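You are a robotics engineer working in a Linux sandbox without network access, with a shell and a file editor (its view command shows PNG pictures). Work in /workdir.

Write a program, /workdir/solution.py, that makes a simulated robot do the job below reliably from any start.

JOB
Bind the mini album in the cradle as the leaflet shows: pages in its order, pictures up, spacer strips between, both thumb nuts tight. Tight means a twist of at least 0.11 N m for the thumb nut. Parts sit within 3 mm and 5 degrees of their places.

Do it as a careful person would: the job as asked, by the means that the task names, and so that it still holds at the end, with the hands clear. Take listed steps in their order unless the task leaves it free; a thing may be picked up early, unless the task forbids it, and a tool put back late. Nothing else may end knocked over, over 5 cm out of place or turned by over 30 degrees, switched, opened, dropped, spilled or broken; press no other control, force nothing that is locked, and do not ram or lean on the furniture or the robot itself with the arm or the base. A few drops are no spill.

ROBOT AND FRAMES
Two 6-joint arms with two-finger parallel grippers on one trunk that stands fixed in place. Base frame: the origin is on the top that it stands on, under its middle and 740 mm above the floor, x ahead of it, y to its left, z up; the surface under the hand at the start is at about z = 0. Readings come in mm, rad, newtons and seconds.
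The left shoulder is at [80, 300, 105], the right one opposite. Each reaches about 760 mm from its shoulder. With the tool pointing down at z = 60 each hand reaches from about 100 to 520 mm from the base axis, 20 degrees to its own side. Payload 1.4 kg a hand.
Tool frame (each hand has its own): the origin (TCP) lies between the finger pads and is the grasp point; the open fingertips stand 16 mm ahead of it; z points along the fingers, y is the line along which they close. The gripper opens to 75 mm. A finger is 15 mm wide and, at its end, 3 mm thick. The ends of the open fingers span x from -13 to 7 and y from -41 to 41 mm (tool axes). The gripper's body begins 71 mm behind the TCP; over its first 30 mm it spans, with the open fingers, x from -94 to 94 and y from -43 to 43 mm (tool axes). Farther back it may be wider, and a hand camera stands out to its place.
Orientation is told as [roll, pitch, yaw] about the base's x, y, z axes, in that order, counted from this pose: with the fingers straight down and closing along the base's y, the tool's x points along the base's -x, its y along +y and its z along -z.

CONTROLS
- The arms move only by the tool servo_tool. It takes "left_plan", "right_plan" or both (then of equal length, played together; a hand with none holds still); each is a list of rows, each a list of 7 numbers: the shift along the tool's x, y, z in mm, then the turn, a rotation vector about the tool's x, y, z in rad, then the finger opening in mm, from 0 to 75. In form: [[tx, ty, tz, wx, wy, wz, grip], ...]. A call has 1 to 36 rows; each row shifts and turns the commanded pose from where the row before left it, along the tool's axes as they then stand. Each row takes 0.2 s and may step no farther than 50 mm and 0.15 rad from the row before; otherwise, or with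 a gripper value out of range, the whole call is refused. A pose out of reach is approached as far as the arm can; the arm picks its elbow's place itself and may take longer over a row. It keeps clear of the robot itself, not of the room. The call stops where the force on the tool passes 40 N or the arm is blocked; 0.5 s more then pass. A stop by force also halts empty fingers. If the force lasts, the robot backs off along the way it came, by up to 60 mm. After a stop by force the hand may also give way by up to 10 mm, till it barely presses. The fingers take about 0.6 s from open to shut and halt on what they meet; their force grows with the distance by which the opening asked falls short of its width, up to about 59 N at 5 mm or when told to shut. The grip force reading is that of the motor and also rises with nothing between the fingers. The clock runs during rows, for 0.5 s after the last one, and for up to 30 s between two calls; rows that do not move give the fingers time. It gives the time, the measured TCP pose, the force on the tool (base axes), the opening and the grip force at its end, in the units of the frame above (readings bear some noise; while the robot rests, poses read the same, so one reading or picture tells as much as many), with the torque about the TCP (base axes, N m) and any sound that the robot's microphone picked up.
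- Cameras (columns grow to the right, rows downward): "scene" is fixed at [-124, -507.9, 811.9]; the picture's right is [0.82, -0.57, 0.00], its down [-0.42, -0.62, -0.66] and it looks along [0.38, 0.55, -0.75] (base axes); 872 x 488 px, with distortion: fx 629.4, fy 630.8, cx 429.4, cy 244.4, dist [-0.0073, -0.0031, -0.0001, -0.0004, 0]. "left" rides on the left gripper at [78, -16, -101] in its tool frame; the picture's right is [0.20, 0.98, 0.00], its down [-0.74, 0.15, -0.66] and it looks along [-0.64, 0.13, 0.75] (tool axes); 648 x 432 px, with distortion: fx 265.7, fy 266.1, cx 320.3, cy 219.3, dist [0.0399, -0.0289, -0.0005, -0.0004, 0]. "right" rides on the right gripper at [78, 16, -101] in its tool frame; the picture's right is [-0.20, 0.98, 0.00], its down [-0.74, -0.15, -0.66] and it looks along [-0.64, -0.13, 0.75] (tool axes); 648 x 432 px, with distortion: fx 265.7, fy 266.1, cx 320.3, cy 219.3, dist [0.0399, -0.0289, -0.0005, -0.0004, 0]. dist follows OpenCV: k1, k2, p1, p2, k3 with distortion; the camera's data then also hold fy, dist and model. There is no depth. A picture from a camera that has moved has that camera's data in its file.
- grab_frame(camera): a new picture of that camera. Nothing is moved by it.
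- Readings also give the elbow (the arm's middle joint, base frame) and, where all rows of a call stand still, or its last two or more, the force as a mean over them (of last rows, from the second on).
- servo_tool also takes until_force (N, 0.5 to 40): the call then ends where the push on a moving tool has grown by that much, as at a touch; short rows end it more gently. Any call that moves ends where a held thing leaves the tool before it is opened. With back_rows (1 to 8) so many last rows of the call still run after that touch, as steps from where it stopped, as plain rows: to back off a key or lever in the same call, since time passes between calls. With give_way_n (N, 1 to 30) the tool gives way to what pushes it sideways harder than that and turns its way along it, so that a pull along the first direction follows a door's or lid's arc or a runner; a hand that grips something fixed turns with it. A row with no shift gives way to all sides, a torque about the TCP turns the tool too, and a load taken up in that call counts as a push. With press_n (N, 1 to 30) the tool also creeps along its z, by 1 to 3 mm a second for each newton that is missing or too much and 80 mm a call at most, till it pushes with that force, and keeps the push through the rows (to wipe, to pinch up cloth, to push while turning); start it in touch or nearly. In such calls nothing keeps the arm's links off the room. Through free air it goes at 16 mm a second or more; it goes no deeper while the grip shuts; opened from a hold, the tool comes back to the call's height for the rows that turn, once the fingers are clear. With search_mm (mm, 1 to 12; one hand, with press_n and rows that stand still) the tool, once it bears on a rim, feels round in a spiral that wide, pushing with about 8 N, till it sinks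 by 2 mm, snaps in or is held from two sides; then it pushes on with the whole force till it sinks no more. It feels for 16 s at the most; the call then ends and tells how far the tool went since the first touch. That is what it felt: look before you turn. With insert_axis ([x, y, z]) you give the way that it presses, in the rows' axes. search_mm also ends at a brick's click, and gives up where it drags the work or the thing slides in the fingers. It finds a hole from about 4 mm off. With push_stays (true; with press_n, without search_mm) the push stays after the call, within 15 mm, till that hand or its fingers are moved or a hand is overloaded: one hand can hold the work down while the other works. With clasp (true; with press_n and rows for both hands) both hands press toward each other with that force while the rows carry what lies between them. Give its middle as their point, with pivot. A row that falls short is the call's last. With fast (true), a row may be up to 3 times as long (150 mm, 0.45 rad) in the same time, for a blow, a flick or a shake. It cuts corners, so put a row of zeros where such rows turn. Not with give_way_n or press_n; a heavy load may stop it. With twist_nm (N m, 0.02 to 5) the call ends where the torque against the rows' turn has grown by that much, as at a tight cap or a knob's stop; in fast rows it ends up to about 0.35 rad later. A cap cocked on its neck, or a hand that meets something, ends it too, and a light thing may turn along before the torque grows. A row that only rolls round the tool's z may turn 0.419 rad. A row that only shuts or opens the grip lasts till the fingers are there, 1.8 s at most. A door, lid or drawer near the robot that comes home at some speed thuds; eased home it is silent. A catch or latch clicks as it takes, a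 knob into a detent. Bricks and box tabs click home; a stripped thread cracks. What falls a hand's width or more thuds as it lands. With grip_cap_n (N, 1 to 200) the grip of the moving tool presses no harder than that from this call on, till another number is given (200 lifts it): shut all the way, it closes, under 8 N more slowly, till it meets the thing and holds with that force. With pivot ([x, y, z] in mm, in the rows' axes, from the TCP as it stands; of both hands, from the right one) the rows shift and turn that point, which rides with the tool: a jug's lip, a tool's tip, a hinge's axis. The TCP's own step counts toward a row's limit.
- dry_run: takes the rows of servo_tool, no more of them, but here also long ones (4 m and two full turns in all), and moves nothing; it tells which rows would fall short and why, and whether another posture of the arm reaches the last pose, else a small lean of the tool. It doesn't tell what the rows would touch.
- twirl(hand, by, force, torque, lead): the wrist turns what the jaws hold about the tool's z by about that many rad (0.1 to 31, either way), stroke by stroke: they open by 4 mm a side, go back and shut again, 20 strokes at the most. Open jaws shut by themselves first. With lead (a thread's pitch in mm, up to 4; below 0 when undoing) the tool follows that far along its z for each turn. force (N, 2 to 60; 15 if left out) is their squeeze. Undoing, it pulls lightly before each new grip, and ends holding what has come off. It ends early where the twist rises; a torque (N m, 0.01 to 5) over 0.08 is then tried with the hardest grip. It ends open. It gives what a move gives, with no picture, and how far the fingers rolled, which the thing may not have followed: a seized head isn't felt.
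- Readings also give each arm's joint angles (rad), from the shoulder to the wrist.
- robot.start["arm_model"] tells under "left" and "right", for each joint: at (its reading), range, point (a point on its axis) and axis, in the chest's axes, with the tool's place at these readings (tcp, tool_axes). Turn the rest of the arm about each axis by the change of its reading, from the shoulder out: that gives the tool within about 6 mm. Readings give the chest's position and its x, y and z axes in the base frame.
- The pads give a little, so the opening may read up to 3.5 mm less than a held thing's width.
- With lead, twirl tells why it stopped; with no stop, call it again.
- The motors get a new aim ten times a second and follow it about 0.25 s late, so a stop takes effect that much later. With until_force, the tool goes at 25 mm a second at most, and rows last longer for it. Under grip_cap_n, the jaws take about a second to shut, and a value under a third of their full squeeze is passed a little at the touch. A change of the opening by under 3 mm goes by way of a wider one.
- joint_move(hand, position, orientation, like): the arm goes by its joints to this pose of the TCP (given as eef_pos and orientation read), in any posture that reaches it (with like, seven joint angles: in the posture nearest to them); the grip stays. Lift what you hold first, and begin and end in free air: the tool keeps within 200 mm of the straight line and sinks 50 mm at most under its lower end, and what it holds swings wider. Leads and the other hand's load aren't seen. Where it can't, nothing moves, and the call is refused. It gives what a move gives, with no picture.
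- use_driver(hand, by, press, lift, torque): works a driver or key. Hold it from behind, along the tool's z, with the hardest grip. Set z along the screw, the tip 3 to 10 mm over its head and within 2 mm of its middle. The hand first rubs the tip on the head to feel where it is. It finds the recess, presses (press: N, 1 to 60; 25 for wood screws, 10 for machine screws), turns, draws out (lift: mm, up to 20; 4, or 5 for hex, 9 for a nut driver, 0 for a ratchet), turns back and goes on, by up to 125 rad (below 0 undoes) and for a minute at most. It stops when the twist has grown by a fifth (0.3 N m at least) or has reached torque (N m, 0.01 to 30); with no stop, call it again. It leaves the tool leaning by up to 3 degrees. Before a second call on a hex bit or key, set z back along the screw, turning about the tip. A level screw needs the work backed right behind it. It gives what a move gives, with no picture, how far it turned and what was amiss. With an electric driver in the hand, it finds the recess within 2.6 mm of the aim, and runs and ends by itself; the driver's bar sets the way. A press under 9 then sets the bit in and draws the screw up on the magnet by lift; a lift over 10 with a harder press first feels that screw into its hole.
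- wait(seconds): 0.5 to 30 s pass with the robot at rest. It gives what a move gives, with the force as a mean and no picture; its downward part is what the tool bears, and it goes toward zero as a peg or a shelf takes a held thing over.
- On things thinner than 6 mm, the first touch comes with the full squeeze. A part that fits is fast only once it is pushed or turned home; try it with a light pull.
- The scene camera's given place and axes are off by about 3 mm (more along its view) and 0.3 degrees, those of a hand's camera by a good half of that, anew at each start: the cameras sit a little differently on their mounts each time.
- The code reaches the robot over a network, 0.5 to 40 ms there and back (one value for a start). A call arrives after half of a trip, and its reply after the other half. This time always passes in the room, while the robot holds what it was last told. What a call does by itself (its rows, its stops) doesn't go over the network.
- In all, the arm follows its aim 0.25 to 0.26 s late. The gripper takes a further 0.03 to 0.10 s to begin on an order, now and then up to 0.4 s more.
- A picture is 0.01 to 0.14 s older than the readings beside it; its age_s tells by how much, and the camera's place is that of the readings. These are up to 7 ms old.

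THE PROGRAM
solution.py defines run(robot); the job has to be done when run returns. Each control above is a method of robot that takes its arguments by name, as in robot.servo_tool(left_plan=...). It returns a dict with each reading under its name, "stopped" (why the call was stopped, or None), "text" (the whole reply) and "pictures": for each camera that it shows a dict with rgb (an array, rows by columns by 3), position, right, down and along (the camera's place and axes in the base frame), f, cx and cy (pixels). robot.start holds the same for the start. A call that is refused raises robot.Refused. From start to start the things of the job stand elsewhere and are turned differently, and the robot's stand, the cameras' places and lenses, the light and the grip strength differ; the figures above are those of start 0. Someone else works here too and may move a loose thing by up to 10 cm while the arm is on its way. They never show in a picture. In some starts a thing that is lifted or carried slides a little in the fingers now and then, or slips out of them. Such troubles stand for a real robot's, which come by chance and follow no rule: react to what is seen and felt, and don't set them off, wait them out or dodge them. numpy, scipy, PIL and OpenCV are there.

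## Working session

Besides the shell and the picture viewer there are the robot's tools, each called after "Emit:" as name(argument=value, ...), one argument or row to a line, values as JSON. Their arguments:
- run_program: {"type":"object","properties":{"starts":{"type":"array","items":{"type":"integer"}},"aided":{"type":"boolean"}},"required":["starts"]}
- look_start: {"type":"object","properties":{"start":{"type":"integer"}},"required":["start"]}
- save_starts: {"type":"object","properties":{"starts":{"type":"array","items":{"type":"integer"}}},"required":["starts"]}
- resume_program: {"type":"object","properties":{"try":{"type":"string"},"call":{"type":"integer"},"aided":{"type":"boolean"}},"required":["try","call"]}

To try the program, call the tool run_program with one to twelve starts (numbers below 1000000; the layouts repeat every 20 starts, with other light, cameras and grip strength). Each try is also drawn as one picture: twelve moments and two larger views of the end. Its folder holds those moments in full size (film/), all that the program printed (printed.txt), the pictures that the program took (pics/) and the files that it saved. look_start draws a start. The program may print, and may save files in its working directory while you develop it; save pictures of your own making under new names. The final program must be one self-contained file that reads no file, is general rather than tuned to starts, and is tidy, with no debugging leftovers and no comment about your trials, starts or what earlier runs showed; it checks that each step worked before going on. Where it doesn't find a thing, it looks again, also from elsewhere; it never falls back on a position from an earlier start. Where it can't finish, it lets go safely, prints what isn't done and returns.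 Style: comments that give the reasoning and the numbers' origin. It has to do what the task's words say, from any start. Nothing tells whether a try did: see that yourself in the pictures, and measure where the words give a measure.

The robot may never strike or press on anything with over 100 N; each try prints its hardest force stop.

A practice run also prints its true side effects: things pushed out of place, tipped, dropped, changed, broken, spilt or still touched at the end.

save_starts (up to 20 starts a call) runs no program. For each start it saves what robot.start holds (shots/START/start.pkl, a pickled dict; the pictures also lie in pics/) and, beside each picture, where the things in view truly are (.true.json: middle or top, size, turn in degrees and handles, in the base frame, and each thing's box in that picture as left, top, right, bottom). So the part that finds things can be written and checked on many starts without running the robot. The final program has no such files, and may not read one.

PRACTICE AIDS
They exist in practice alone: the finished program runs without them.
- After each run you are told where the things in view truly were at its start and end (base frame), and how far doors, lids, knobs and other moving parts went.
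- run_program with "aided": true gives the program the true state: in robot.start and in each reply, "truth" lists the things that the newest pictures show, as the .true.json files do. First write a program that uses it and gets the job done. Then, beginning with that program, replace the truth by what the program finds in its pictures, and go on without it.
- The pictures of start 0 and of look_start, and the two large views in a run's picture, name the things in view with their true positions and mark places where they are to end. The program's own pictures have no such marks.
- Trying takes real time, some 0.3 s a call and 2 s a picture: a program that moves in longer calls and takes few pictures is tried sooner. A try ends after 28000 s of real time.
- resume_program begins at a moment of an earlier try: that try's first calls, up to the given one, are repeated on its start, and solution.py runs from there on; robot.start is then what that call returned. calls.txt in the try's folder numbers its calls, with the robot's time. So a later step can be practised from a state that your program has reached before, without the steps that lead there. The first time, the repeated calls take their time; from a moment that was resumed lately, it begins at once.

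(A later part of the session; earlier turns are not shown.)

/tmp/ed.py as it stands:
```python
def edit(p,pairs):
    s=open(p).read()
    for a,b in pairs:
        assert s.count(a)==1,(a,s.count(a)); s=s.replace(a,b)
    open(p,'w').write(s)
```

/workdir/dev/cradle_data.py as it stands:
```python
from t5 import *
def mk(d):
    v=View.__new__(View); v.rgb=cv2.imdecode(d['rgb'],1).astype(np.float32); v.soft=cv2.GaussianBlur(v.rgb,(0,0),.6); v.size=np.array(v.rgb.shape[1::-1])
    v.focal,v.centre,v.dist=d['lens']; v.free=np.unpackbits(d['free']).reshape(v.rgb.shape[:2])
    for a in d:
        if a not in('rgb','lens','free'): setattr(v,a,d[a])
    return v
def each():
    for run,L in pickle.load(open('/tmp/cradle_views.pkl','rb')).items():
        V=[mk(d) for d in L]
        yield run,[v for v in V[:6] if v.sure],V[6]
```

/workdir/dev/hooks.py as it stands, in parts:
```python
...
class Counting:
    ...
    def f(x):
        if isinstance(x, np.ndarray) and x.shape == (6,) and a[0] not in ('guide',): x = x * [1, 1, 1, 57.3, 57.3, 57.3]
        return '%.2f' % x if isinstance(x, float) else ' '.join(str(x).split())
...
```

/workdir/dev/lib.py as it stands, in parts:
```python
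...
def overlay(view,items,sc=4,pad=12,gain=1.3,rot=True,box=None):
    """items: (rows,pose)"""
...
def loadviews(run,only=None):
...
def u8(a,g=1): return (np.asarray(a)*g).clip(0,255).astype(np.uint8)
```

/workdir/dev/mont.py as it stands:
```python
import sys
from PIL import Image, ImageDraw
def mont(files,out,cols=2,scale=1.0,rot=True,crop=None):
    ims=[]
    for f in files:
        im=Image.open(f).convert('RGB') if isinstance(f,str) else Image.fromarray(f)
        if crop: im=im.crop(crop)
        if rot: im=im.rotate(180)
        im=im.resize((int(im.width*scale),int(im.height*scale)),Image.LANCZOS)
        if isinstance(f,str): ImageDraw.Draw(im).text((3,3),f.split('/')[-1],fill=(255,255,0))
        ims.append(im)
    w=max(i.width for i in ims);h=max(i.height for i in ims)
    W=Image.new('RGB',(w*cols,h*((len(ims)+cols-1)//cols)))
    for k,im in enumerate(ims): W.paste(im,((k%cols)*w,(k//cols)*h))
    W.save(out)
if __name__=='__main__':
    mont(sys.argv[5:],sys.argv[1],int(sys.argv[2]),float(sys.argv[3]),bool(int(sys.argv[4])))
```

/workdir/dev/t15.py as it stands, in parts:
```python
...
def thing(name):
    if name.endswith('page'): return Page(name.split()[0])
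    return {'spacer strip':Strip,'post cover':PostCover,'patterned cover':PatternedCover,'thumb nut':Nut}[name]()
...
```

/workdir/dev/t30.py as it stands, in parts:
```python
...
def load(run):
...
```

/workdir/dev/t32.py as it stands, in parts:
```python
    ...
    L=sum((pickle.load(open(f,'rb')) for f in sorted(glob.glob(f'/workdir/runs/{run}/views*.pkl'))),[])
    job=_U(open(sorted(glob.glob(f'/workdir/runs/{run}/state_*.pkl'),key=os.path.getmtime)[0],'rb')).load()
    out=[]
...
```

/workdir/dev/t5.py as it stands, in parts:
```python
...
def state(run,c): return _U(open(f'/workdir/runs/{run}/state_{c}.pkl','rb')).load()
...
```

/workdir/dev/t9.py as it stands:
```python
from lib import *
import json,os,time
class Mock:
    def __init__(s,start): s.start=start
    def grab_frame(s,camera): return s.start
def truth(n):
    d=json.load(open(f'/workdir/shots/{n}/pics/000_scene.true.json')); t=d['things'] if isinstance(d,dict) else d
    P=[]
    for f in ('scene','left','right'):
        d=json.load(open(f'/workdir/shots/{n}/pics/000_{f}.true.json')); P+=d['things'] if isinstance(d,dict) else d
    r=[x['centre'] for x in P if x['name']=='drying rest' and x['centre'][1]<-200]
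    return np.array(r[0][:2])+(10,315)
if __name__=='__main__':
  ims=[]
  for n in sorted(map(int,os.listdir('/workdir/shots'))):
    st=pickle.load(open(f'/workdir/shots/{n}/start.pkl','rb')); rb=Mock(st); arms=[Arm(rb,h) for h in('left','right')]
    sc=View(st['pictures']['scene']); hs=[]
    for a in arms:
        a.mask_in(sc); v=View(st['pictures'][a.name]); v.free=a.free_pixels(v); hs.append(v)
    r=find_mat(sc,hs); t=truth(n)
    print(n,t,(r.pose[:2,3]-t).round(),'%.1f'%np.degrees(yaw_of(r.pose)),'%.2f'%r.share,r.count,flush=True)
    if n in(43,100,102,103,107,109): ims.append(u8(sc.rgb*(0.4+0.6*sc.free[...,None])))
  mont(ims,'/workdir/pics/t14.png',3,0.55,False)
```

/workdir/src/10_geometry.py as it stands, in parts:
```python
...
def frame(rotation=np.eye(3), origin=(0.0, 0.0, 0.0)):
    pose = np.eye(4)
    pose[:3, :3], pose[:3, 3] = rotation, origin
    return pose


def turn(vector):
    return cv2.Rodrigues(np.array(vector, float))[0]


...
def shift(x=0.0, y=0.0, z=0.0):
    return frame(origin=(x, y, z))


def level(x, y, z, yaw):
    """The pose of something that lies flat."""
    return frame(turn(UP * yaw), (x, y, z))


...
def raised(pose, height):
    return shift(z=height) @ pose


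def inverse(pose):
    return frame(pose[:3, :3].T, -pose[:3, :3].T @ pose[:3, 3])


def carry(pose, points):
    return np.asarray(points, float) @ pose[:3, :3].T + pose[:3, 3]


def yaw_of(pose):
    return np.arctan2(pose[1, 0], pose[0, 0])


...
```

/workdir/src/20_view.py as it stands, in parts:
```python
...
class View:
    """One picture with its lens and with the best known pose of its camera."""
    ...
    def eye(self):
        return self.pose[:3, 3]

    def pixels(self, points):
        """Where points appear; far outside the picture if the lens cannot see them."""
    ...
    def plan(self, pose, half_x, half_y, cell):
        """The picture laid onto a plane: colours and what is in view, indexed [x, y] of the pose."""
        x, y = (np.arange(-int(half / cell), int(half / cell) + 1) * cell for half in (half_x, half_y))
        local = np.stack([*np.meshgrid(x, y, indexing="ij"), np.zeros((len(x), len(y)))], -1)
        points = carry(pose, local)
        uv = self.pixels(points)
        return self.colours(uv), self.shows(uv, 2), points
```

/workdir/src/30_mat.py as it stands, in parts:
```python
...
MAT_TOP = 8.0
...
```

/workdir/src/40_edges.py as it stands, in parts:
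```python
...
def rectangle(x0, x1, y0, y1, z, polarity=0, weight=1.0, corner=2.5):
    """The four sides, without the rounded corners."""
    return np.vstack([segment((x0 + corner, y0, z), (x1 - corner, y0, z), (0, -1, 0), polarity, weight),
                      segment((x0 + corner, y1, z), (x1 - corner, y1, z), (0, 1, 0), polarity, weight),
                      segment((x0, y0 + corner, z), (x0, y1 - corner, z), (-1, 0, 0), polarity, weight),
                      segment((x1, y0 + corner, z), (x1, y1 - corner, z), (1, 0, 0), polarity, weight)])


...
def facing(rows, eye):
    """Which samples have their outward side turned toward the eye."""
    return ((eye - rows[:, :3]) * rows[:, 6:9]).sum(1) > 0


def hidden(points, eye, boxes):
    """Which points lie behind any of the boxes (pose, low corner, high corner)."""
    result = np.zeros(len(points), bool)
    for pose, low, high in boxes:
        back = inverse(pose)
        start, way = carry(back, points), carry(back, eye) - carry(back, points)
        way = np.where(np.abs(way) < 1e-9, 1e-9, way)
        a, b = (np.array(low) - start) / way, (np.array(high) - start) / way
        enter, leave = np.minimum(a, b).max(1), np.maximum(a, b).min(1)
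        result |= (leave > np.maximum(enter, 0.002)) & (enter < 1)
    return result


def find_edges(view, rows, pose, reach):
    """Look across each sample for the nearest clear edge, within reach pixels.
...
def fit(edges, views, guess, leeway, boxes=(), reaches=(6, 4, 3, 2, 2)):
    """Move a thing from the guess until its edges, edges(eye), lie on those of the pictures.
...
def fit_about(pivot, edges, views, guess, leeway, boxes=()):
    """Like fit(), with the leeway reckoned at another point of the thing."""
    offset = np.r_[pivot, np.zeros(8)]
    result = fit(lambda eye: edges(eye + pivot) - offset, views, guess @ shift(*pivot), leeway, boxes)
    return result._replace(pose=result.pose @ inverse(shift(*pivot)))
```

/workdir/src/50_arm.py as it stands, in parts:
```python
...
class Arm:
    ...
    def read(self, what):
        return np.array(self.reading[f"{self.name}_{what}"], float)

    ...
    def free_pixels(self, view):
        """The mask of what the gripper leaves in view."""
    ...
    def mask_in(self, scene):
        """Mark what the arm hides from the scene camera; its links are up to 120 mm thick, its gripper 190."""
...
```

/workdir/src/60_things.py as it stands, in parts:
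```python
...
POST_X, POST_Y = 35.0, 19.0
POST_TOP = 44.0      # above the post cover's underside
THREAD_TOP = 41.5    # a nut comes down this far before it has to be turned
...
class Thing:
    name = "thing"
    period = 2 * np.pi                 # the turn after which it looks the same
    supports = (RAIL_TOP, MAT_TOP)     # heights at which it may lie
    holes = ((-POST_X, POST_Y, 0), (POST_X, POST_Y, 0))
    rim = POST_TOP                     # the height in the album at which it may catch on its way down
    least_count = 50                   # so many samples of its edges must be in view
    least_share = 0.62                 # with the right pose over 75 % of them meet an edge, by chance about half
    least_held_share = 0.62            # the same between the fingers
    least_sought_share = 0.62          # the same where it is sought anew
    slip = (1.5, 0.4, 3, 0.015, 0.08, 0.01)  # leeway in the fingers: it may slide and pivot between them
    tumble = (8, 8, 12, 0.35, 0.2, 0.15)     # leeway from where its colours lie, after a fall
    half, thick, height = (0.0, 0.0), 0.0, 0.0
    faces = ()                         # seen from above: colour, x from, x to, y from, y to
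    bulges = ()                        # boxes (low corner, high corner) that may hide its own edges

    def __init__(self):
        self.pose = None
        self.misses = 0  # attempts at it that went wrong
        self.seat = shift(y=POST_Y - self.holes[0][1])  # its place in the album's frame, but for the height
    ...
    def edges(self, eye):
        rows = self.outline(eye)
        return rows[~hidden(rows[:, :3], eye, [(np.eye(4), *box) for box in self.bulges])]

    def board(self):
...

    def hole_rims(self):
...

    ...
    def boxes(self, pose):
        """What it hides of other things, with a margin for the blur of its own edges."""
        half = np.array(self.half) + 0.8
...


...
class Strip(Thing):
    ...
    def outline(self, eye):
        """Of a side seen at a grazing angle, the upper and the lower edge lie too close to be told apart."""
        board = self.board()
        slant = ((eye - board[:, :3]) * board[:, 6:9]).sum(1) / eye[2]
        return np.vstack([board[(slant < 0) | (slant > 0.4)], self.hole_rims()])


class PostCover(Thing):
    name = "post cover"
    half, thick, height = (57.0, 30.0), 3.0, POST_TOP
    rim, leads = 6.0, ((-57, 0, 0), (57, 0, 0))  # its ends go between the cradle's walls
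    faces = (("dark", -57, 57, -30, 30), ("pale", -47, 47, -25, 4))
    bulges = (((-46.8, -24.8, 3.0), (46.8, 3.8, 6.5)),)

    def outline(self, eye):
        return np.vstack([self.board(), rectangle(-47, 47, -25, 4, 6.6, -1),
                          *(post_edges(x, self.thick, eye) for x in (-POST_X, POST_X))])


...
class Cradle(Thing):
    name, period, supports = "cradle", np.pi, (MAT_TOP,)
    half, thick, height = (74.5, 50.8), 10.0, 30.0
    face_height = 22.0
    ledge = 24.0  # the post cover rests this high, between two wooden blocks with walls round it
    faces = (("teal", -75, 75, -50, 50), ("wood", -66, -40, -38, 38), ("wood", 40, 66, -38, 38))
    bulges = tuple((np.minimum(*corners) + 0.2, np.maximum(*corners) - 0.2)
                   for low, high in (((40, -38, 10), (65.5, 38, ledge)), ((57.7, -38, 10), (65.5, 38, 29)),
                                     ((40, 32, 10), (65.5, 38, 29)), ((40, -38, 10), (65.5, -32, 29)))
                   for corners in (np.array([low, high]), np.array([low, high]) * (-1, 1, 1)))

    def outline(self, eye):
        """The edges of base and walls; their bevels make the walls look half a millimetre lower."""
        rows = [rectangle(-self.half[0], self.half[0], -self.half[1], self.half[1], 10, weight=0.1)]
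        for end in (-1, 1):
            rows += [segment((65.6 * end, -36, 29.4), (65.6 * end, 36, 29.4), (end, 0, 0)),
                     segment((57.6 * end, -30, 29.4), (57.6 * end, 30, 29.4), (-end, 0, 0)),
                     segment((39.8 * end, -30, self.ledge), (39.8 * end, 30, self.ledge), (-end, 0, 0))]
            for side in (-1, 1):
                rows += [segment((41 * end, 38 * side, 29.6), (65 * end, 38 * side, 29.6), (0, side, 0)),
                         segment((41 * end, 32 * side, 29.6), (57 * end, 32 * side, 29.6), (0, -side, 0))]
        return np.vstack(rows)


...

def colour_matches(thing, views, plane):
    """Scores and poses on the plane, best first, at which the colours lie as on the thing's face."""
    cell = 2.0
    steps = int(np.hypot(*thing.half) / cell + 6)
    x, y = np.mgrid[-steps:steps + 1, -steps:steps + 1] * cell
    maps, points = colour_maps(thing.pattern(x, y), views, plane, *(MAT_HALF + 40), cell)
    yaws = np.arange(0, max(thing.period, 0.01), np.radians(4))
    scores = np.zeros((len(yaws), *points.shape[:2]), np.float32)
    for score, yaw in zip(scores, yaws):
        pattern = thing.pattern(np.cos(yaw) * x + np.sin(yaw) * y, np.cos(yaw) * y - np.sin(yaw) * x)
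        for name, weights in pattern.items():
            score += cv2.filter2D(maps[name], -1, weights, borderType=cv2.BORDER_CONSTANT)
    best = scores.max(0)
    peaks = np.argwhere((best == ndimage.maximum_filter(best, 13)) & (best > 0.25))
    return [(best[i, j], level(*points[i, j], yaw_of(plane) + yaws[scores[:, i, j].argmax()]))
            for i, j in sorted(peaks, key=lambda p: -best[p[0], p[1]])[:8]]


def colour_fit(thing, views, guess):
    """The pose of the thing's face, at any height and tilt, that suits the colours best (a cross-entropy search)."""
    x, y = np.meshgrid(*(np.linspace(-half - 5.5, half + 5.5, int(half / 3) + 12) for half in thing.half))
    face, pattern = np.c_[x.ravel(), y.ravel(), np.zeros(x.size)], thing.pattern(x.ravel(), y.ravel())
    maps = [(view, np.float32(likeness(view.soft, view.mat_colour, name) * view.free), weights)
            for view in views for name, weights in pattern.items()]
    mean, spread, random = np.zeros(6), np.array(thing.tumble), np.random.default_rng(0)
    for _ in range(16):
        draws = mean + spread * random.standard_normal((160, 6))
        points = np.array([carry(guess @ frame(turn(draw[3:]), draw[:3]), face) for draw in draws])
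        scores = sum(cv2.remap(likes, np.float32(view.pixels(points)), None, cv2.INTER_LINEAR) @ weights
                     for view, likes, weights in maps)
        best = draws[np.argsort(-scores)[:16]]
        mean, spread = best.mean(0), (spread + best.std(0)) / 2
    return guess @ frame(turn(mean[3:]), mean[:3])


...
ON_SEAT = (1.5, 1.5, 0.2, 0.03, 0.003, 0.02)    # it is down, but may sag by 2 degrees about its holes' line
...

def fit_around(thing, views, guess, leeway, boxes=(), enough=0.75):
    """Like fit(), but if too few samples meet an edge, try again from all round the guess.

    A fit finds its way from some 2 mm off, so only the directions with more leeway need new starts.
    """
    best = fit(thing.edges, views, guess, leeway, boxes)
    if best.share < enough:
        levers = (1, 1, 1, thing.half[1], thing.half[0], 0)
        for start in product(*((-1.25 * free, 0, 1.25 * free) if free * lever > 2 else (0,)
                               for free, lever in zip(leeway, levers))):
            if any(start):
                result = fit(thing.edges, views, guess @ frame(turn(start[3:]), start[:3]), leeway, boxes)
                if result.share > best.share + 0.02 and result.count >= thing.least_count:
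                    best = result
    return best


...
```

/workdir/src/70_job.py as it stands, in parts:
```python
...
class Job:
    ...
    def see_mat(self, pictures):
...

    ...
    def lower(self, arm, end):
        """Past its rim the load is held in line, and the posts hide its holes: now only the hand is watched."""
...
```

```bash
cd /workdir; export PYTHONPATH=$PYTHONPATH:/workdir/dev; python - <<'E'
exec(open('/tmp/ed.py').read())
edit('src/60_things.py',[
('''    least_sought_share = 0.62          # the same where it is sought anew
''','''    least_sought_share = 0.62          # the same where it is sought anew
    good_share = 0.75                  # below this, there may be a better fit nearby
'''),
('''    half, thick, height = (74.5, 50.8), 10.0, 30.0
    face_height = 22.0
''','''    half, thick, height = (75.1, 50.2), 10.0, 30.0
    face_height = 22.0
    good_share = 1.0  # shifted by a wall's thickness, up to 85 % of its samples still meet an edge
'''),
('''        """The edges of base and walls; their bevels make the walls look half a millimetre lower."""
        rows = [rectangle(-self.half[0], self.half[0], -self.half[1], self.half[1], 10, weight=0.1)]
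''','''        """The edges of base and walls; their bevels make the walls look half a millimetre lower.

        The base is rounded: its near edges show 1 mm farther in, and at a grazing angle they are vague.
        """
        base = rectangle(-self.half[0], self.half[0], -self.half[1], self.half[1], self.thick, weight=0.1)
        slants = slant(base, eye)
        base[slants > 0, :3] -= base[slants > 0, 6:9]
        rows = [base[(slants < -0.15) | (slants > 0.25)]]
'''),
('''        board = self.board()
        slant = ((eye - board[:, :3]) * board[:, 6:9]).sum(1) / eye[2]
        return np.vstack([board[(slant < 0) | (slant > 0.4)], self.hole_rims()])
''','''        board = self.board()
        slants = slant(board, eye)
        return np.vstack([board[(slants < 0) | (slants > 0.4)], self.hole_rims()])
'''),
('''def fit_around(thing, views, guess, leeway, boxes=(), enough=0.75):''','''def fit_around(thing, views, guess, leeway, boxes=(), enough=None):'''),
('''    if best.share < enough:
        levers''','''    if best.share < (enough or thing.good_share):
        levers'''),
])
edit('src/40_edges.py',[
('''def hidden(points, eye, boxes):''','''def slant(rows, eye):
    """How far the eye stands outward of each sample, as a share of its height."""
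    return ((eye - rows[:, :3]) * rows[:, 6:9]).sum(1) / eye[2]


def hidden(points, eye, boxes):'''),
])
E
cat > /tmp/a11.py <<'E'
from t5 import *
from PIL import Image
ims=[]; pc=PostCover()
for run,k in (('047_start79',22),('048_start79',16),('047_start59',18),('048_start59',18),('052_start191',21),('049_start165',32)):
    V=loadviews(run,{k,k+1}); v=V[k]
    if v.load=='post cover': p=v.tool@V[k+1].in_hand; bx=()
    else:
        job=state(run,sorted(int(f.split('_')[-1][:-4]) for f in glob.glob(f'/workdir/runs/{run}/state_*.pkl'))[1]); p=job.album.pose
        bx=Strip().boxes(v.tool@v.in_hand) if v.load else ()
    r=fit(pc.edges,[v],p,(1,1,1,.02,.02,.02),bx,reaches=(3,2,2)); p=r.pose
    rows=pc.edges(carry(inverse(p),v.eye)); rows=rows[~hidden(carry(p,rows[:,:3]),v.eye,bx)]
    rows,normal,found,steep=find_edges(v,rows,p,2)
    err=((v.pixels(carry(p,rows[:,:3]))-found)*normal).sum(1); met=(abs(err)<.9)&(steep>2); weak=steep<=2
    print(run,k,v.where,v.load,'%.2f'%r.share,r.count,'weak %.2f'%weak.mean(),'mean grey',v.rgb.mean())
    im=overlay(v,[(rows[met],p),(rows[~met&~weak],p),(rows[weak],p)],sc=3,gain=2)
    im=cv2.resize(im,None,fx=(f:=min(520/im.shape[1],640/im.shape[0])),fy=f,interpolation=cv2.INTER_AREA)
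    ims.append(np.pad(im,((0,640-im.shape[0]),(0,520-im.shape[1]),(0,0))))
Image.fromarray(np.vstack([np.hstack(ims[:3]),np.hstack(ims[3:])])).save('/tmp/a11.png')
E
python /tmp/a11.py
```

```text
047_start79 22 see_held<guide_down post cover 0.62 267 weak 0.11 mean grey 67.12474
048_start79 16 see_held<thread post cover 0.66 270 weak 0.09 mean grey 72.04988
047_start59 18 see_held<guide_down post cover 0.67 266 weak 0.10 mean grey 76.785995
048_start59 18 see_held<thread post cover 0.69 267 weak 0.09 mean grey 76.8287
052_start191 21 see_seated<stack None 0.79 346 weak 0.04 mean grey 80.27126
049_start165 32 see_held<set_on spacer strip 0.70 238 weak 0.05 mean grey 83.95946
```

View /tmp/a11.png

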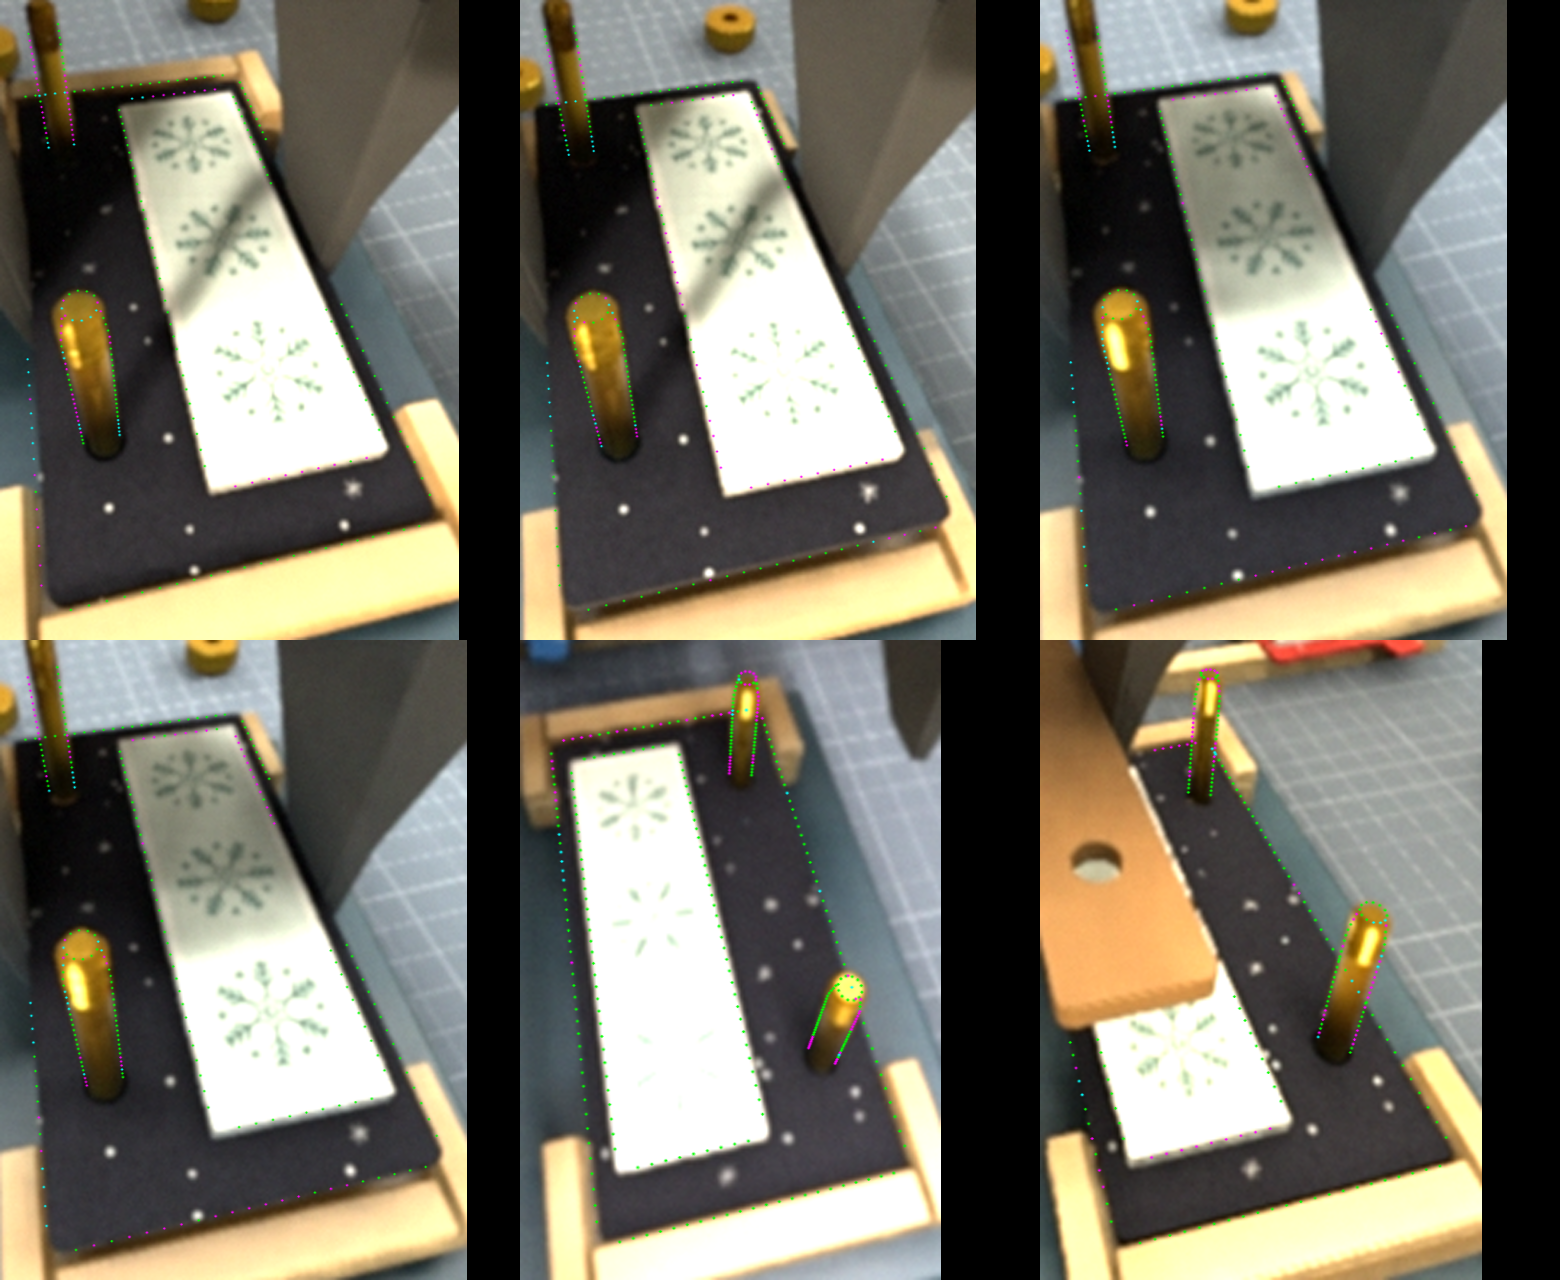

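```bash
cd /workdir; export PYTHONPATH=$PYTHONPATH:/workdir/dev; cat > /tmp/a12.py <<'E'
from t5 import *
import os
runs=[os.path.basename(d) for r in ('047','048','049','051','052','054') for d in sorted(glob.glob(f'/workdir/runs/{r}_start*')) if os.path.exists(d+'/views00.pkl')]
out={}
for run in runs:
    if run=='051_start172': continue
    L=pickle.load(open(f'/workdir/runs/{run}/views00.pkl','rb'))
    held=[k for k,d in enumerate(L[:-1]) if d['load']=='post cover' and d['where'].startswith('see_held') and L[k+1]['load']=='post cover']
    seated=[k for k,d in enumerate(L) if d['where'].startswith('see_seated')][:1]
    strip=[k for k,d in enumerate(L) if d['where']=='see_held<set_on' and d['load']=='spacer strip'][:1]
    st=sorted(int(f.split('_')[-1][:-4]) for f in glob.glob(f'/workdir/runs/{run}/state_*.pkl'))
    if len(held)<3 or not seated or len(st)<2: continue
    album=state(run,st[1]).album.pose; V=[]
    for k in [held[0],held[2],held[-1]]+seated+strip:
        d=dict(L[k]); d.pop('truth'); d['index']=k
        d['kind']='held' if k in held else 'seated' if k in seated else 'album'
        d['guess']=d['tool']@L[k+1]['in_hand'] if k in held else album
        d['bx']=Strip().boxes(d['tool']@L[k+1]['in_hand']) if k in strip else ()
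        V.append(d)
    out[run]=V
pickle.dump(out,open('/tmp/cover_views.pkl','wb')); print(len(out))
E
python /tmp/a12.py
cat > /tmp/a13.py <<'E'
from cradle_data import *
import collections
pc=PostCover(); G=collections.defaultdict(list)
for run,L in pickle.load(open('/tmp/cover_views.pkl','rb')).items():
    for d in L:
        v=mk(d); p=fit(pc.edges,[v],v.guess,(1,1,1,.02,.02,.02),v.bx,reaches=(3,2,2)).pose; eye=carry(inverse(p),v.eye)
        rows=pc.edges(eye); rows=rows[~hidden(carry(p,rows[:,:3]),v.eye,v.bx)]
        rows,normal,found,steep=find_edges(v,rows,p,3)
        err=((found-v.pixels(carry(p,rows[:,:3])))*normal).sum(1); met=(abs(err)<.9)&(steep>2)
        for r,e,m,s,f in zip(rows,err,met,steep,facing(rows,eye)):
            if abs(abs(r[0])-35)<3.1 and abs(r[1]-19)<3.1:
                g='post '+('near ' if r[0]*eye[0]>0 else 'far ')+('top' if r[2]>43.9 else 'cone' if r[2]>37 else 'z%d'%(r[2]//10))
            else: g=('board ' if r[2]<4 else 'picture ')+('end ' if abs(r[6])>.5 else 'side%+d '%r[7])+('near' if f else 'far')
            G[v.kind,g].append((e,m,s))
for k,a in sorted(G.items()):
    a=np.array(a); ok=a[:,2]>2
    print('%-7s %-22s n=%5d met %.2f weak %.2f'%(*k,len(a),a[:,1].mean(),1-ok.mean()),np.percentile(a[ok,0],[10,50,90]))
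E
python /tmp/a13.py
```

```text
60
album   board end far          n=  175 met 0.33 weak 0.25 [-0.09  1.58  3.09]
album   board end near         n= 1276 met 0.97 weak 0.00 [-0.12  0.09  0.45]
album   board side+1 far       n= 2491 met 0.87 weak 0.01 [-0.44 -0.07  0.62]
album   board side-1 far       n=   57 met 0.67 weak 0.00 [-0.05  0.59  1.54]
album   board side-1 near      n=  230 met 0.60 weak 0.07 [0.02 0.63 1.82]
album   picture end far        n=   34 met 0.38 weak 0.00 [0.23 1.11 1.91]
album   picture end near       n=  522 met 0.86 weak 0.00 [-0.86 -0.12  0.67]
album   picture side+1 far     n= 1605 met 1.00 weak 0.00 [0.03 0.24 0.5 ]
album   picture side-1 far     n=    5 met 1.00 weak 0.00 [-0.03  0.15  0.26]
album   picture side-1 near    n=   36 met 0.97 weak 0.00 [-0.17  0.24  0.76]
album   post far cone          n=  219 met 0.68 weak 0.00 [-1.54  0.18  0.98]
album   post far top           n=  232 met 0.74 weak 0.00 [-0.6  -0.07  1.49]
album   post far z0            n=  412 met 0.73 weak 0.03 [-0.97 -0.21  0.95]
album   post far z1            n=  644 met 0.57 weak 0.01 [-1.4  -0.52  0.44]
album   post far z2            n=  487 met 0.84 weak 0.00 [-0.48 -0.02  1.04]
album   post far z3            n=  368 met 0.88 weak 0.00 [-0.98 -0.14  0.15]
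album   post near cone         n=  464 met 0.66 weak 0.00 [-1.    0.38  1.2 ]
album   post near top          n=  696 met 0.98 weak 0.00 [-0.39 -0.05  0.31]
album   post near z0           n=  464 met 0.67 weak 0.02 [-0.92  0.08  1.35]
album   post near z1           n=  812 met 0.61 weak 0.01 [-1.71 -0.47  0.63]
album   post near z2           n=  696 met 0.81 weak 0.00 [-1.08 -0.17  0.39]
album   post near z3           n=  580 met 0.71 weak 0.01 [-2.54 -0.36  0.27]
held    board end far          n= 3960 met 0.74 weak 0.10 [-0.57 -0.05  1.16]
held    board end near         n= 3960 met 0.83 weak 0.01 [-0.23  0.17  1.11]
held    board side+1 far       n= 4013 met 0.84 weak 0.05 [-0.68 -0.18  0.28]
held    board side-1 far       n= 3060 met 0.95 weak 0.01 [-0.45 -0.12  0.24]
held    picture end far        n= 1620 met 0.92 weak 0.00 [-0.33  0.16  0.58]
held    picture end near       n= 1620 met 0.66 weak 0.00 [-1.35 -0.4   0.8 ]
held    picture side+1 far     n= 4970 met 1.00 weak 0.00 [0.01 0.24 0.53]
held    picture side+1 near    n= 1330 met 0.95 weak 0.00 [0.01 0.28 0.75]
held    picture side-1 far     n= 5664 met 0.98 weak 0.00 [-0.07  0.14  0.39]
held    post far cone          n=  123 met 0.84 weak 0.01 [-0.7   0.09  0.81]
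held    post far z0            n= 1440 met 0.63 weak 0.10 [-1.47 -0.4   0.31]
held    post far z1            n= 2520 met 0.90 weak 0.00 [-0.55 -0.04  0.51]
held    post far z2            n= 2160 met 0.80 weak 0.00 [-1.19 -0.3   0.13]
held    post far z3            n= 1608 met 0.78 weak 0.00 [-1.18 -0.43  0.03]
held    post near cone         n=  907 met 0.41 weak 0.00 [-0.68  0.87  2.2 ]
held    post near top          n= 1628 met 0.71 weak 0.07 [-0.98 -0.14  1.04]
held    post near z0           n= 1440 met 0.56 weak 0.02 [-1.37 -0.18  1.43]
held    post near z1           n= 2518 met 0.70 weak 0.01 [-1.82 -0.35  0.23]
held    post near z2           n= 2091 met 0.73 weak 0.01 [-1.88 -0.21  0.29]
held    post near z3           n= 1292 met 0.63 weak 0.03 [-2.   -0.53  0.19]
seated  board end far          n= 1320 met 0.36 weak 0.00 [-0.43  1.19  2.49]
seated  board end near         n= 1309 met 0.94 weak 0.00 [-0.15  0.11  0.62]
seated  board side+1 far       n= 2580 met 0.83 weak 0.06 [-0.55 -0.1   0.67]
seated  board side-1 far       n= 2579 met 0.93 weak 0.03 [-0.46 -0.11  0.3 ]
seated  picture end far        n=  540 met 0.99 weak 0.00 [-0.06  0.13  0.54]
seated  picture end near       n=  540 met 0.89 weak 0.00 [-0.57  0.03  0.86]
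seated  picture side+1 far     n= 1645 met 1.00 weak 0.00 [0.02 0.23 0.47]
seated  picture side+1 near    n=  455 met 0.99 weak 0.00 [0.1  0.33 0.64]
seated  picture side-1 far     n= 2100 met 1.00 weak 0.00 [-0.    0.24  0.52]
seated  post far cone          n=  480 met 0.71 weak 0.00 [-2.36  0.15  0.94]
seated  post far top           n=  720 met 0.57 weak 0.01 [-1.04 -0.13  1.88]
seated  post far z0            n=  480 met 0.73 weak 0.04 [-1.04 -0.26  0.73]
seated  post far z1            n=  840 met 0.77 weak 0.01 [-1.22 -0.17  0.44]
seated  post far z2            n=  720 met 0.94 weak 0.00 [-0.29  0.11  0.49]
seated  post far z3            n=  600 met 0.58 weak 0.00 [-2.67 -0.35  0.48]
seated  post near cone         n=  480 met 0.73 weak 0.00 [-0.76  0.21  1.22]
seated  post near top          n=  720 met 0.93 weak 0.00 [-0.36  0.04  0.46]
seated  post near z0           n=  480 met 0.69 weak 0.01 [-0.93 -0.06  1.19]
seated  post near z1           n=  840 met 0.71 weak 0.02 [-1.39 -0.47  0.13]
seated  post near z2           n=  720 met 0.78 weak 0.02 [-1.55 -0.21  0.2 ]
seated  post near z3           n=  600 met 0.79 weak 0.02 [-1.25 -0.29  0.49]
```

```bash
cd /workdir; export PYTHONPATH=$PYTHONPATH:/workdir/dev; cat > /tmp/a14.py <<'E'
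from cradle_data import *
import collections
pc=PostCover(); G=collections.defaultdict(list); rng=np.random.default_rng(1)
for run,L in pickle.load(open('/tmp/cover_views.pkl','rb')).items():
    for d in L:
        v=mk(d); r=fit(pc.edges,[v],v.guess,(1,1,1,.02,.02,.02),v.bx,reaches=(3,2,2)); p=r.pose
        G[v.kind,'right'].append(r.share)
        for _ in range(3):
            if v.kind=='held': g=p@frame(turn((0,rng.normal(0,.15),0)),(rng.normal(0,8),0,rng.uniform(-15,5))); w=fit(pc.edges,[v],g,pc.slip)
            else: a=rng.uniform(0,6.3); g=p@level(*(rng.uniform(4,25)*np.array([np.cos(a),np.sin(a)])),0,rng.normal(0,.1)); w=fit_about(np.mean(pc.holes,0),pc.edges,[v],g,ON_SEAT,v.bx)
            if np.abs(carry(w.pose,pc.leads)-carry(p,pc.leads)).max()>2.5: G[v.kind,'wrong'].append(w.share)
for k,a in sorted(G.items()): print(k,len(a),np.percentile(a,[0,5,50,95,99,100]))
E
python /tmp/a14.py
```

```text
('album', 'right') 58 [0.7  0.76 0.83 0.9  0.9  0.9 ]
('album', 'wrong') 174 [0.09 0.15 0.28 0.49 0.53 0.57]
('held', 'right') 180 [0.66 0.75 0.84 0.9  0.92 0.93]
('held', 'wrong') 512 [0.22 0.29 0.44 0.65 0.74 0.79]
('seated', 'right') 60 [0.77 0.78 0.84 0.89 0.92 0.93]
('seated', 'wrong') 178 [0.15 0.17 0.27 0.58 0.61 0.63]
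```

```bash
cd /workdir; export PYTHONPATH=$PYTHONPATH:/workdir/dev; python - <<'E'
exec(open('/tmp/ed.py').read())
edit('src/60_things.py',[
('''    rim, leads = 6.0, ((-57, 0, 0), (57, 0, 0))  # its ends go between the cradle's walls
''','''    rim, leads = 6.0, ((-57, 0, 0), (57, 0, 0))  # its ends go between the cradle's walls
    # From close up, reflections on the posts spoil up to a third of its samples.
    least_share, least_held_share, least_sought_share = 0.55, 0.55, 0.7
'''),
])
E
cat > /tmp/a15.py <<'E'
from cradle_data import *
import collections
src=open('/workdir/src/60_things.py').read()
exec(src[src.index('def colour_matches'):src.index('def colour_fit')].replace('best > 0.25','best > 0.02'))
G=collections.defaultdict(list)
for run,S,h in each():
    st=sorted(int(f.split('_')[-1][:-4]) for f in glob.glob(f'/workdir/runs/{run}/state_*.pkl')); job=state(run,st[0]); mat=S[0].mat
    done={}
    for part in [job.cradle,*job.parts]:
        t=type(part)(part.name.split()[0]) if 'page' in part.name else type(part)()
        if t.name not in done: done[t.name]=colour_matches(t,S,raised(mat,t.supports[0]+t.face_height-MAT_TOP))
        right=[s for s,p in done[t.name] if np.linalg.norm((p-part.pose)[:2,3])<9]
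        G[t.name].append((max(right,default=0),run))
for k,v in G.items():
    v.sort(); print(f'{k:16s} med {np.median([x[0] for x in v]):.2f}',' '.join(f'{s:.2f}@{r.replace("_start","/")}' for s,r in v[:7]))
E
time python /tmp/a15.py
```

```text
cradle           med 0.47 0.40@051/174 0.41@049/169 0.42@052/187 0.43@048/81 0.43@047/63 0.43@051/179 0.44@052/186
post cover       med 0.74 0.54@049/169 0.67@048/60 0.70@048/99 0.71@047/79 0.71@048/66 0.71@054/211 0.71@051/174
patterned cover  med 0.76 0.63@052/187 0.67@048/60 0.72@049/169 0.72@047/76 0.73@052/172 0.74@048/93 0.74@048/99
red page         med 0.76 0.73@048/79 0.73@047/73 0.73@047/79 0.74@048/95 0.74@049/169 0.74@048/66 0.74@051/177
yellow page      med 0.74 0.39@054/211 0.66@048/79 0.67@047/79 0.67@049/169 0.67@048/60 0.70@047/73 0.71@048/95
green page       med 0.71 0.00@054/211 0.68@052/190 0.69@049/170 0.69@049/169 0.70@052/182 0.70@048/72 0.70@047/72
blue page        med 0.78 0.70@054/211 0.70@049/169 0.75@051/175 0.75@048/60 0.76@047/79 0.76@048/79 0.77@051/177
spacer strip     med 0.83 0.58@051/174 0.70@048/60 0.70@049/168 0.71@052/192 0.72@048/72 0.72@048/60 0.73@047/72
thumb nut        med 0.60 0.44@052/184 0.50@049/160 0.52@049/164 0.52@051/177 0.53@051/174 0.54@049/170 0.55@051/180
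real	6m58.618s
user	6m56.508s
sys	0m1.342s
```

```bash
cd /workdir; export PYTHONPATH=$PYTHONPATH:/workdir/dev; cat > /tmp/a16.py <<'E'
from t5 import *
from PIL import Image
V=loadviews('054_start211',set(range(0,21)))
for v in V[:21]: print(v.index,v.h,v.where,v.sure,v.eye,v.mat_colour)
ims=[cv2.resize(u8(V[k].rgb)[::-1,::-1],(486,324)) for k in (1,3,4,5,6,7,8,15,18)]
Image.fromarray(np.vstack([np.hstack(ims[i:i+3]) for i in(0,3,6)])).save('/tmp/a16.png')
E
python /tmp/a16.py
```

```text
0 left find_mat<bind True [334.02 266.13 218.94] [103.56 101.83 101.43]
1 left find_mat<bind True [325.78 280.36 218.68] [103.87 102.1  101.7 ]
2 right find_mat<bind True [ 324.04 -286.94  233.39] [88.16 89.7  86.96]
3 right survey<look_round True [ 272.78 -478.22  230.49] [97.37 98.82 95.14]
4 right survey<look_round True [ 272.29 -349.85  231.71] [89.92 91.51 88.42]
5 right survey<look_round True [ 274.29 -235.39  233.18] [92.47 93.54 90.42]
6 left survey<look_round True [273.57 326.28 233.47] [95.37 92.88 91.34]
7 left survey<look_round True [274.53 193.46 233.16] [116.54 114.87 114.17]
8 left survey<look_round True [274.18  79.34 233.77] [115.39 114.15 113.58]
9 right survey<look_round True [ 178.17 -478.85  236.19] [96.22 97.48 94.17]
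10 right survey<look_round True [ 175.65 -353.67  234.09] [92.58 93.68 90.29]
11 right survey<look_round True [ 178.89 -237.65  232.7 ] [89.39 90.12 86.93]
12 right survey<look_round True [ 358.37 -480.34  232.35] [85.14 86.58 84.28]
13 right survey<look_round True [ 361.91 -352.93  230.58] [93.35 94.64 91.76]
14 right survey<look_round True [ 359.31 -238.53  232.01] [81.23 82.12 79.09]
15 left survey<look_round True [178.62 322.61 234.26] [88.69 86.88 85.43]
16 left survey<look_round True [177.84 193.68 233.03] [106.6  104.41 104.23]
17 left survey<look_round True [178.91  75.84 232.69] [114.31 113.15 112.94]
18 left survey<look_round True [355.65 322.79 234.82] [84.38 82.75 81.74]
19 left survey<look_round True [361.8  192.74 231.91] [90.2  88.52 87.7 ]
20 left survey<look_round True [364.14  81.83 224.13] [93.85 91.73 90.49]
```

View /tmp/a16.png

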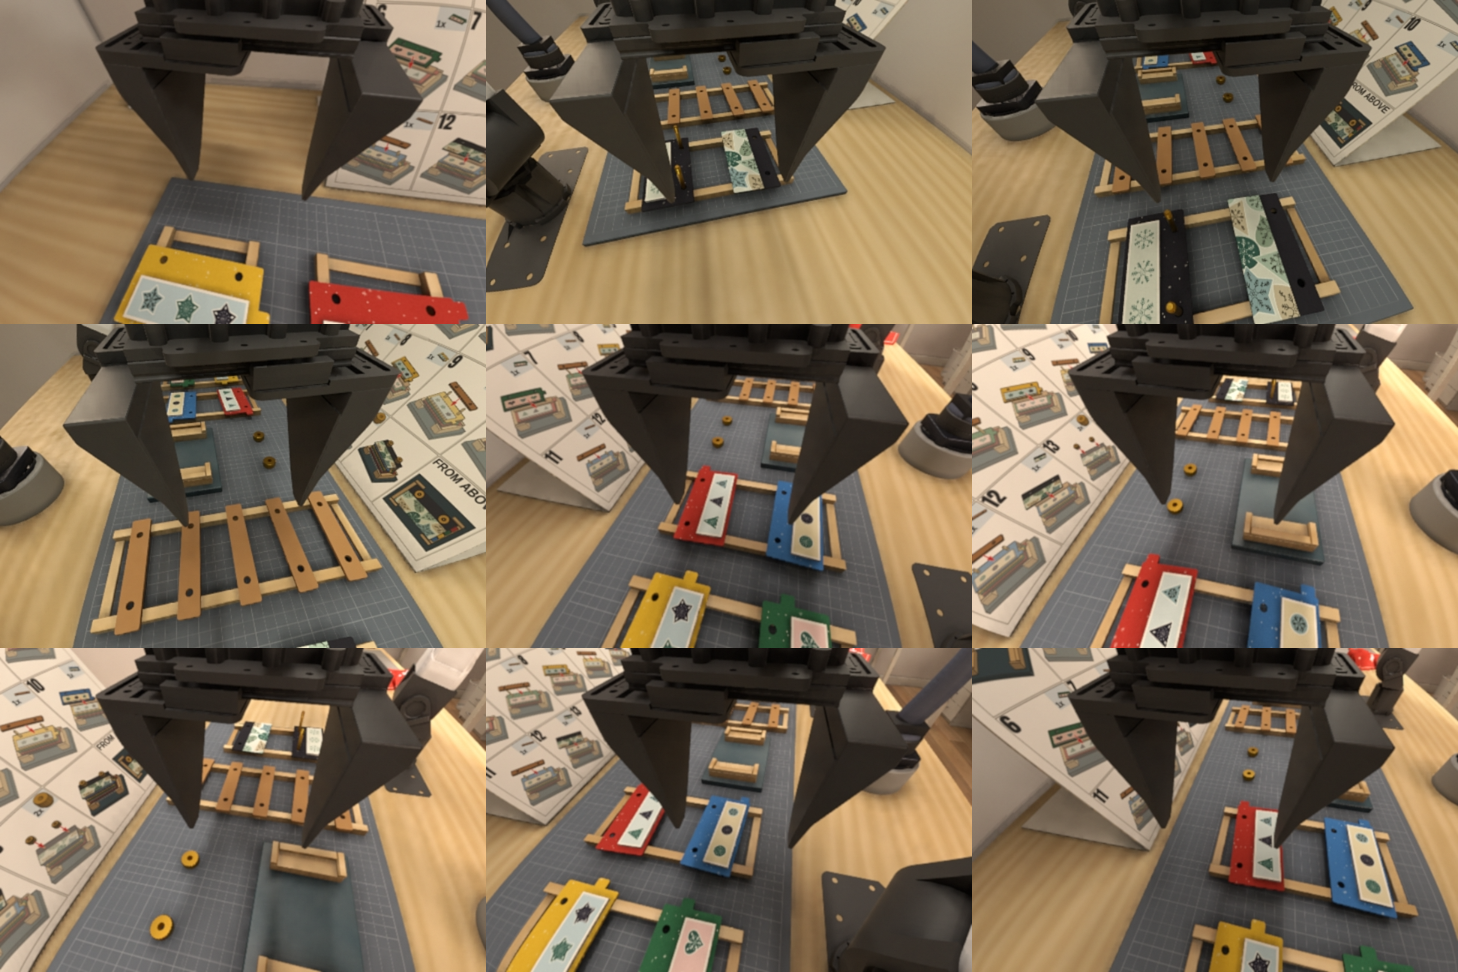

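```bash
cd /workdir; export PYTHONPATH=$PYTHONPATH:/workdir/dev; ls shots | wc -l; ls shots | sort -n | tr '\n' ' '; ls shots/100 shots/100/pics; ls -t dev/*.py | head -20; cat > /tmp/a17.py <<'E'
from t5 import *
V=loadviews('054_start211',{0,1,2})
for v in V[:3]: print(v.mat[:3,3],np.degrees(yaw_of(v.mat)))
E
python /tmp/a17.py; grep -l "see_mat\|find_mat" dev/*.py /tmp/*.py
```

```text
80
0 1 2 3 4 5 6 7 8 9 10 11 12 13 14 15 16 17 18 19 43 100 101 102 103 104 105 106 107 108 109 110 111 112 113 114 115 116 117 118 119 120 121 122 123 124 125 126 127 128 129 130 131 132 133 134 135 136 137 138 139 140 141 142 143 144 145 146 147 148 149 150 151 152 153 154 155 156 157 158 shots/100:
pics
start.pkl

shots/100/pics:
000_left.json
000_left.png
000_left.true.json
000_right.json
000_right.png
000_right.true.json
000_scene.json
000_scene.png
000_scene.true.json
dev/cradle_data.py
dev/margins.py
dev/early.py
dev/layers.py
dev/t33.py
dev/t32.py
dev/t31.py
dev/t30.py
dev/grip1.py
dev/t23v.py
dev/t27.py
dev/t26.py
dev/t25.py
dev/t23.py
dev/t24.py
dev/t22.py
dev/t21.py
dev/t20.py
dev/t19.py
dev/t18.py
[297.28 -94.08   8.  ] -0.08892742292503518
[289.05 -80.     8.  ] -0.08892742292503518
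[289.05 -80.     8.  ] -0.08892742292503518
dev/drop0.py
dev/friction0.py
dev/grip1.py
dev/ident0.py
dev/ident1.py
dev/survey0.py
dev/t10.py
dev/t9.py
/tmp/t.py
```

Emit:
save_starts(
  starts=[211],
)

```text
shots/211: start.pkl, pics/000_scene.true.json, pics/000_right.true.json, pics/000_left.true.json
```

View /workdir/runs/054_start211/pics/000_scene.png

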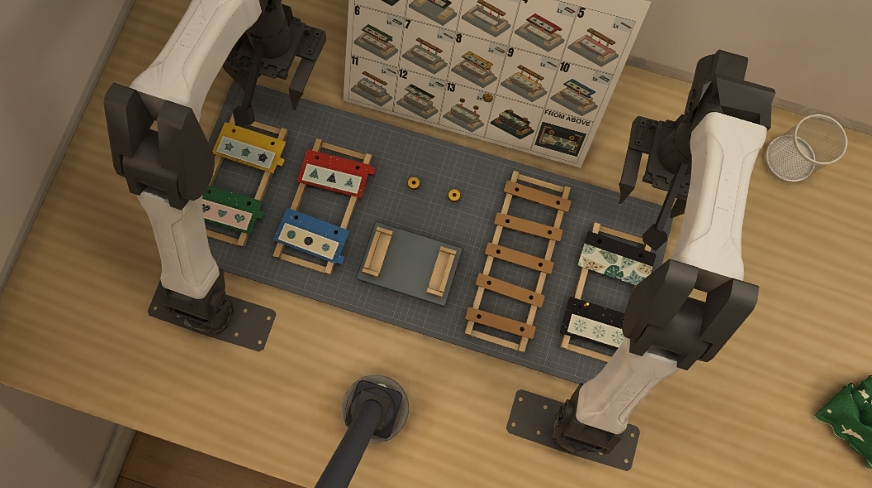

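```bash
cd /workdir; export PYTHONPATH=$PYTHONPATH:/workdir/dev; cat dev/t10.py | head -40; cat > /tmp/a18.py <<'E'
from lib import *
from PIL import Image
class R: pass
r=R(); r.start=pickle.load(open('/workdir/shots/211/start.pkl','rb'))
job=Job(r); P=r.start['pictures']
scene,hands=View(P['scene']),[View(P[a.name]) for a in job.arms]
for a,v in zip(job.arms,hands): a.mask_in(scene); v.free=a.free_pixels(v)
ims=[];tot=0
for view in (scene,*hands):
    colours,seen,points=view.plan(shift(300,0,MAT_TOP),450,750,5.)
    ratio=np.log((colours[...,2].clip(0)+8)/(colours[...,0].clip(0)+8))
    print(np.percentile(ratio[seen],[5,25,50,75,95]))
    b=(ratio-np.percentile(ratio[seen],25)-.35).clip(-.3,.3)*seen; tot=tot+b
    ims.append(np.hstack([u8(colours*seen[...,None],1.3),u8(np.repeat((b[...,None]+.3)*400,3,2))])[::-1,::-1])
ims.append(np.hstack([u8(np.repeat((tot[...,None]+.6)*200,3,2))]*2)[::-1,::-1])
im=cv2.resize(np.vstack(ims),None,fx=2,fy=2,interpolation=cv2.INTER_NEAREST)
Image.fromarray(im).save('/tmp/a18.png')
m=job.see_mat(P); print(m[:3,3])
E
python /tmp/a18.py
```

```text
from t9 import *
for n in sorted(map(int,os.listdir('/workdir/shots')))[int(sys.argv[1])::2]:
    st=pickle.load(open(f'/workdir/shots/{n}/start.pkl','rb')); rb=Mock(st); j=Job(rb); j.find_mat(); t=truth(n) if n%20!=2 else np.array([290,-80])
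    print(n,(j.mat[:2,3]-t).round(),'%.1f'%np.degrees(yaw_of(j.mat)),[(a.pose-a.read_pose())[:3,3].round().astype(int).tolist() if a.sightings else None for a in j.arms],flush=True)
[-0.72 -0.66 -0.55 -0.29 -0.1 ]
[-0.63 -0.59 -0.39 -0.23 -0.02]
[-0.59 -0.56 -0.52 -0.23 -0.01]
[297.28 -94.09   8.  ]
```

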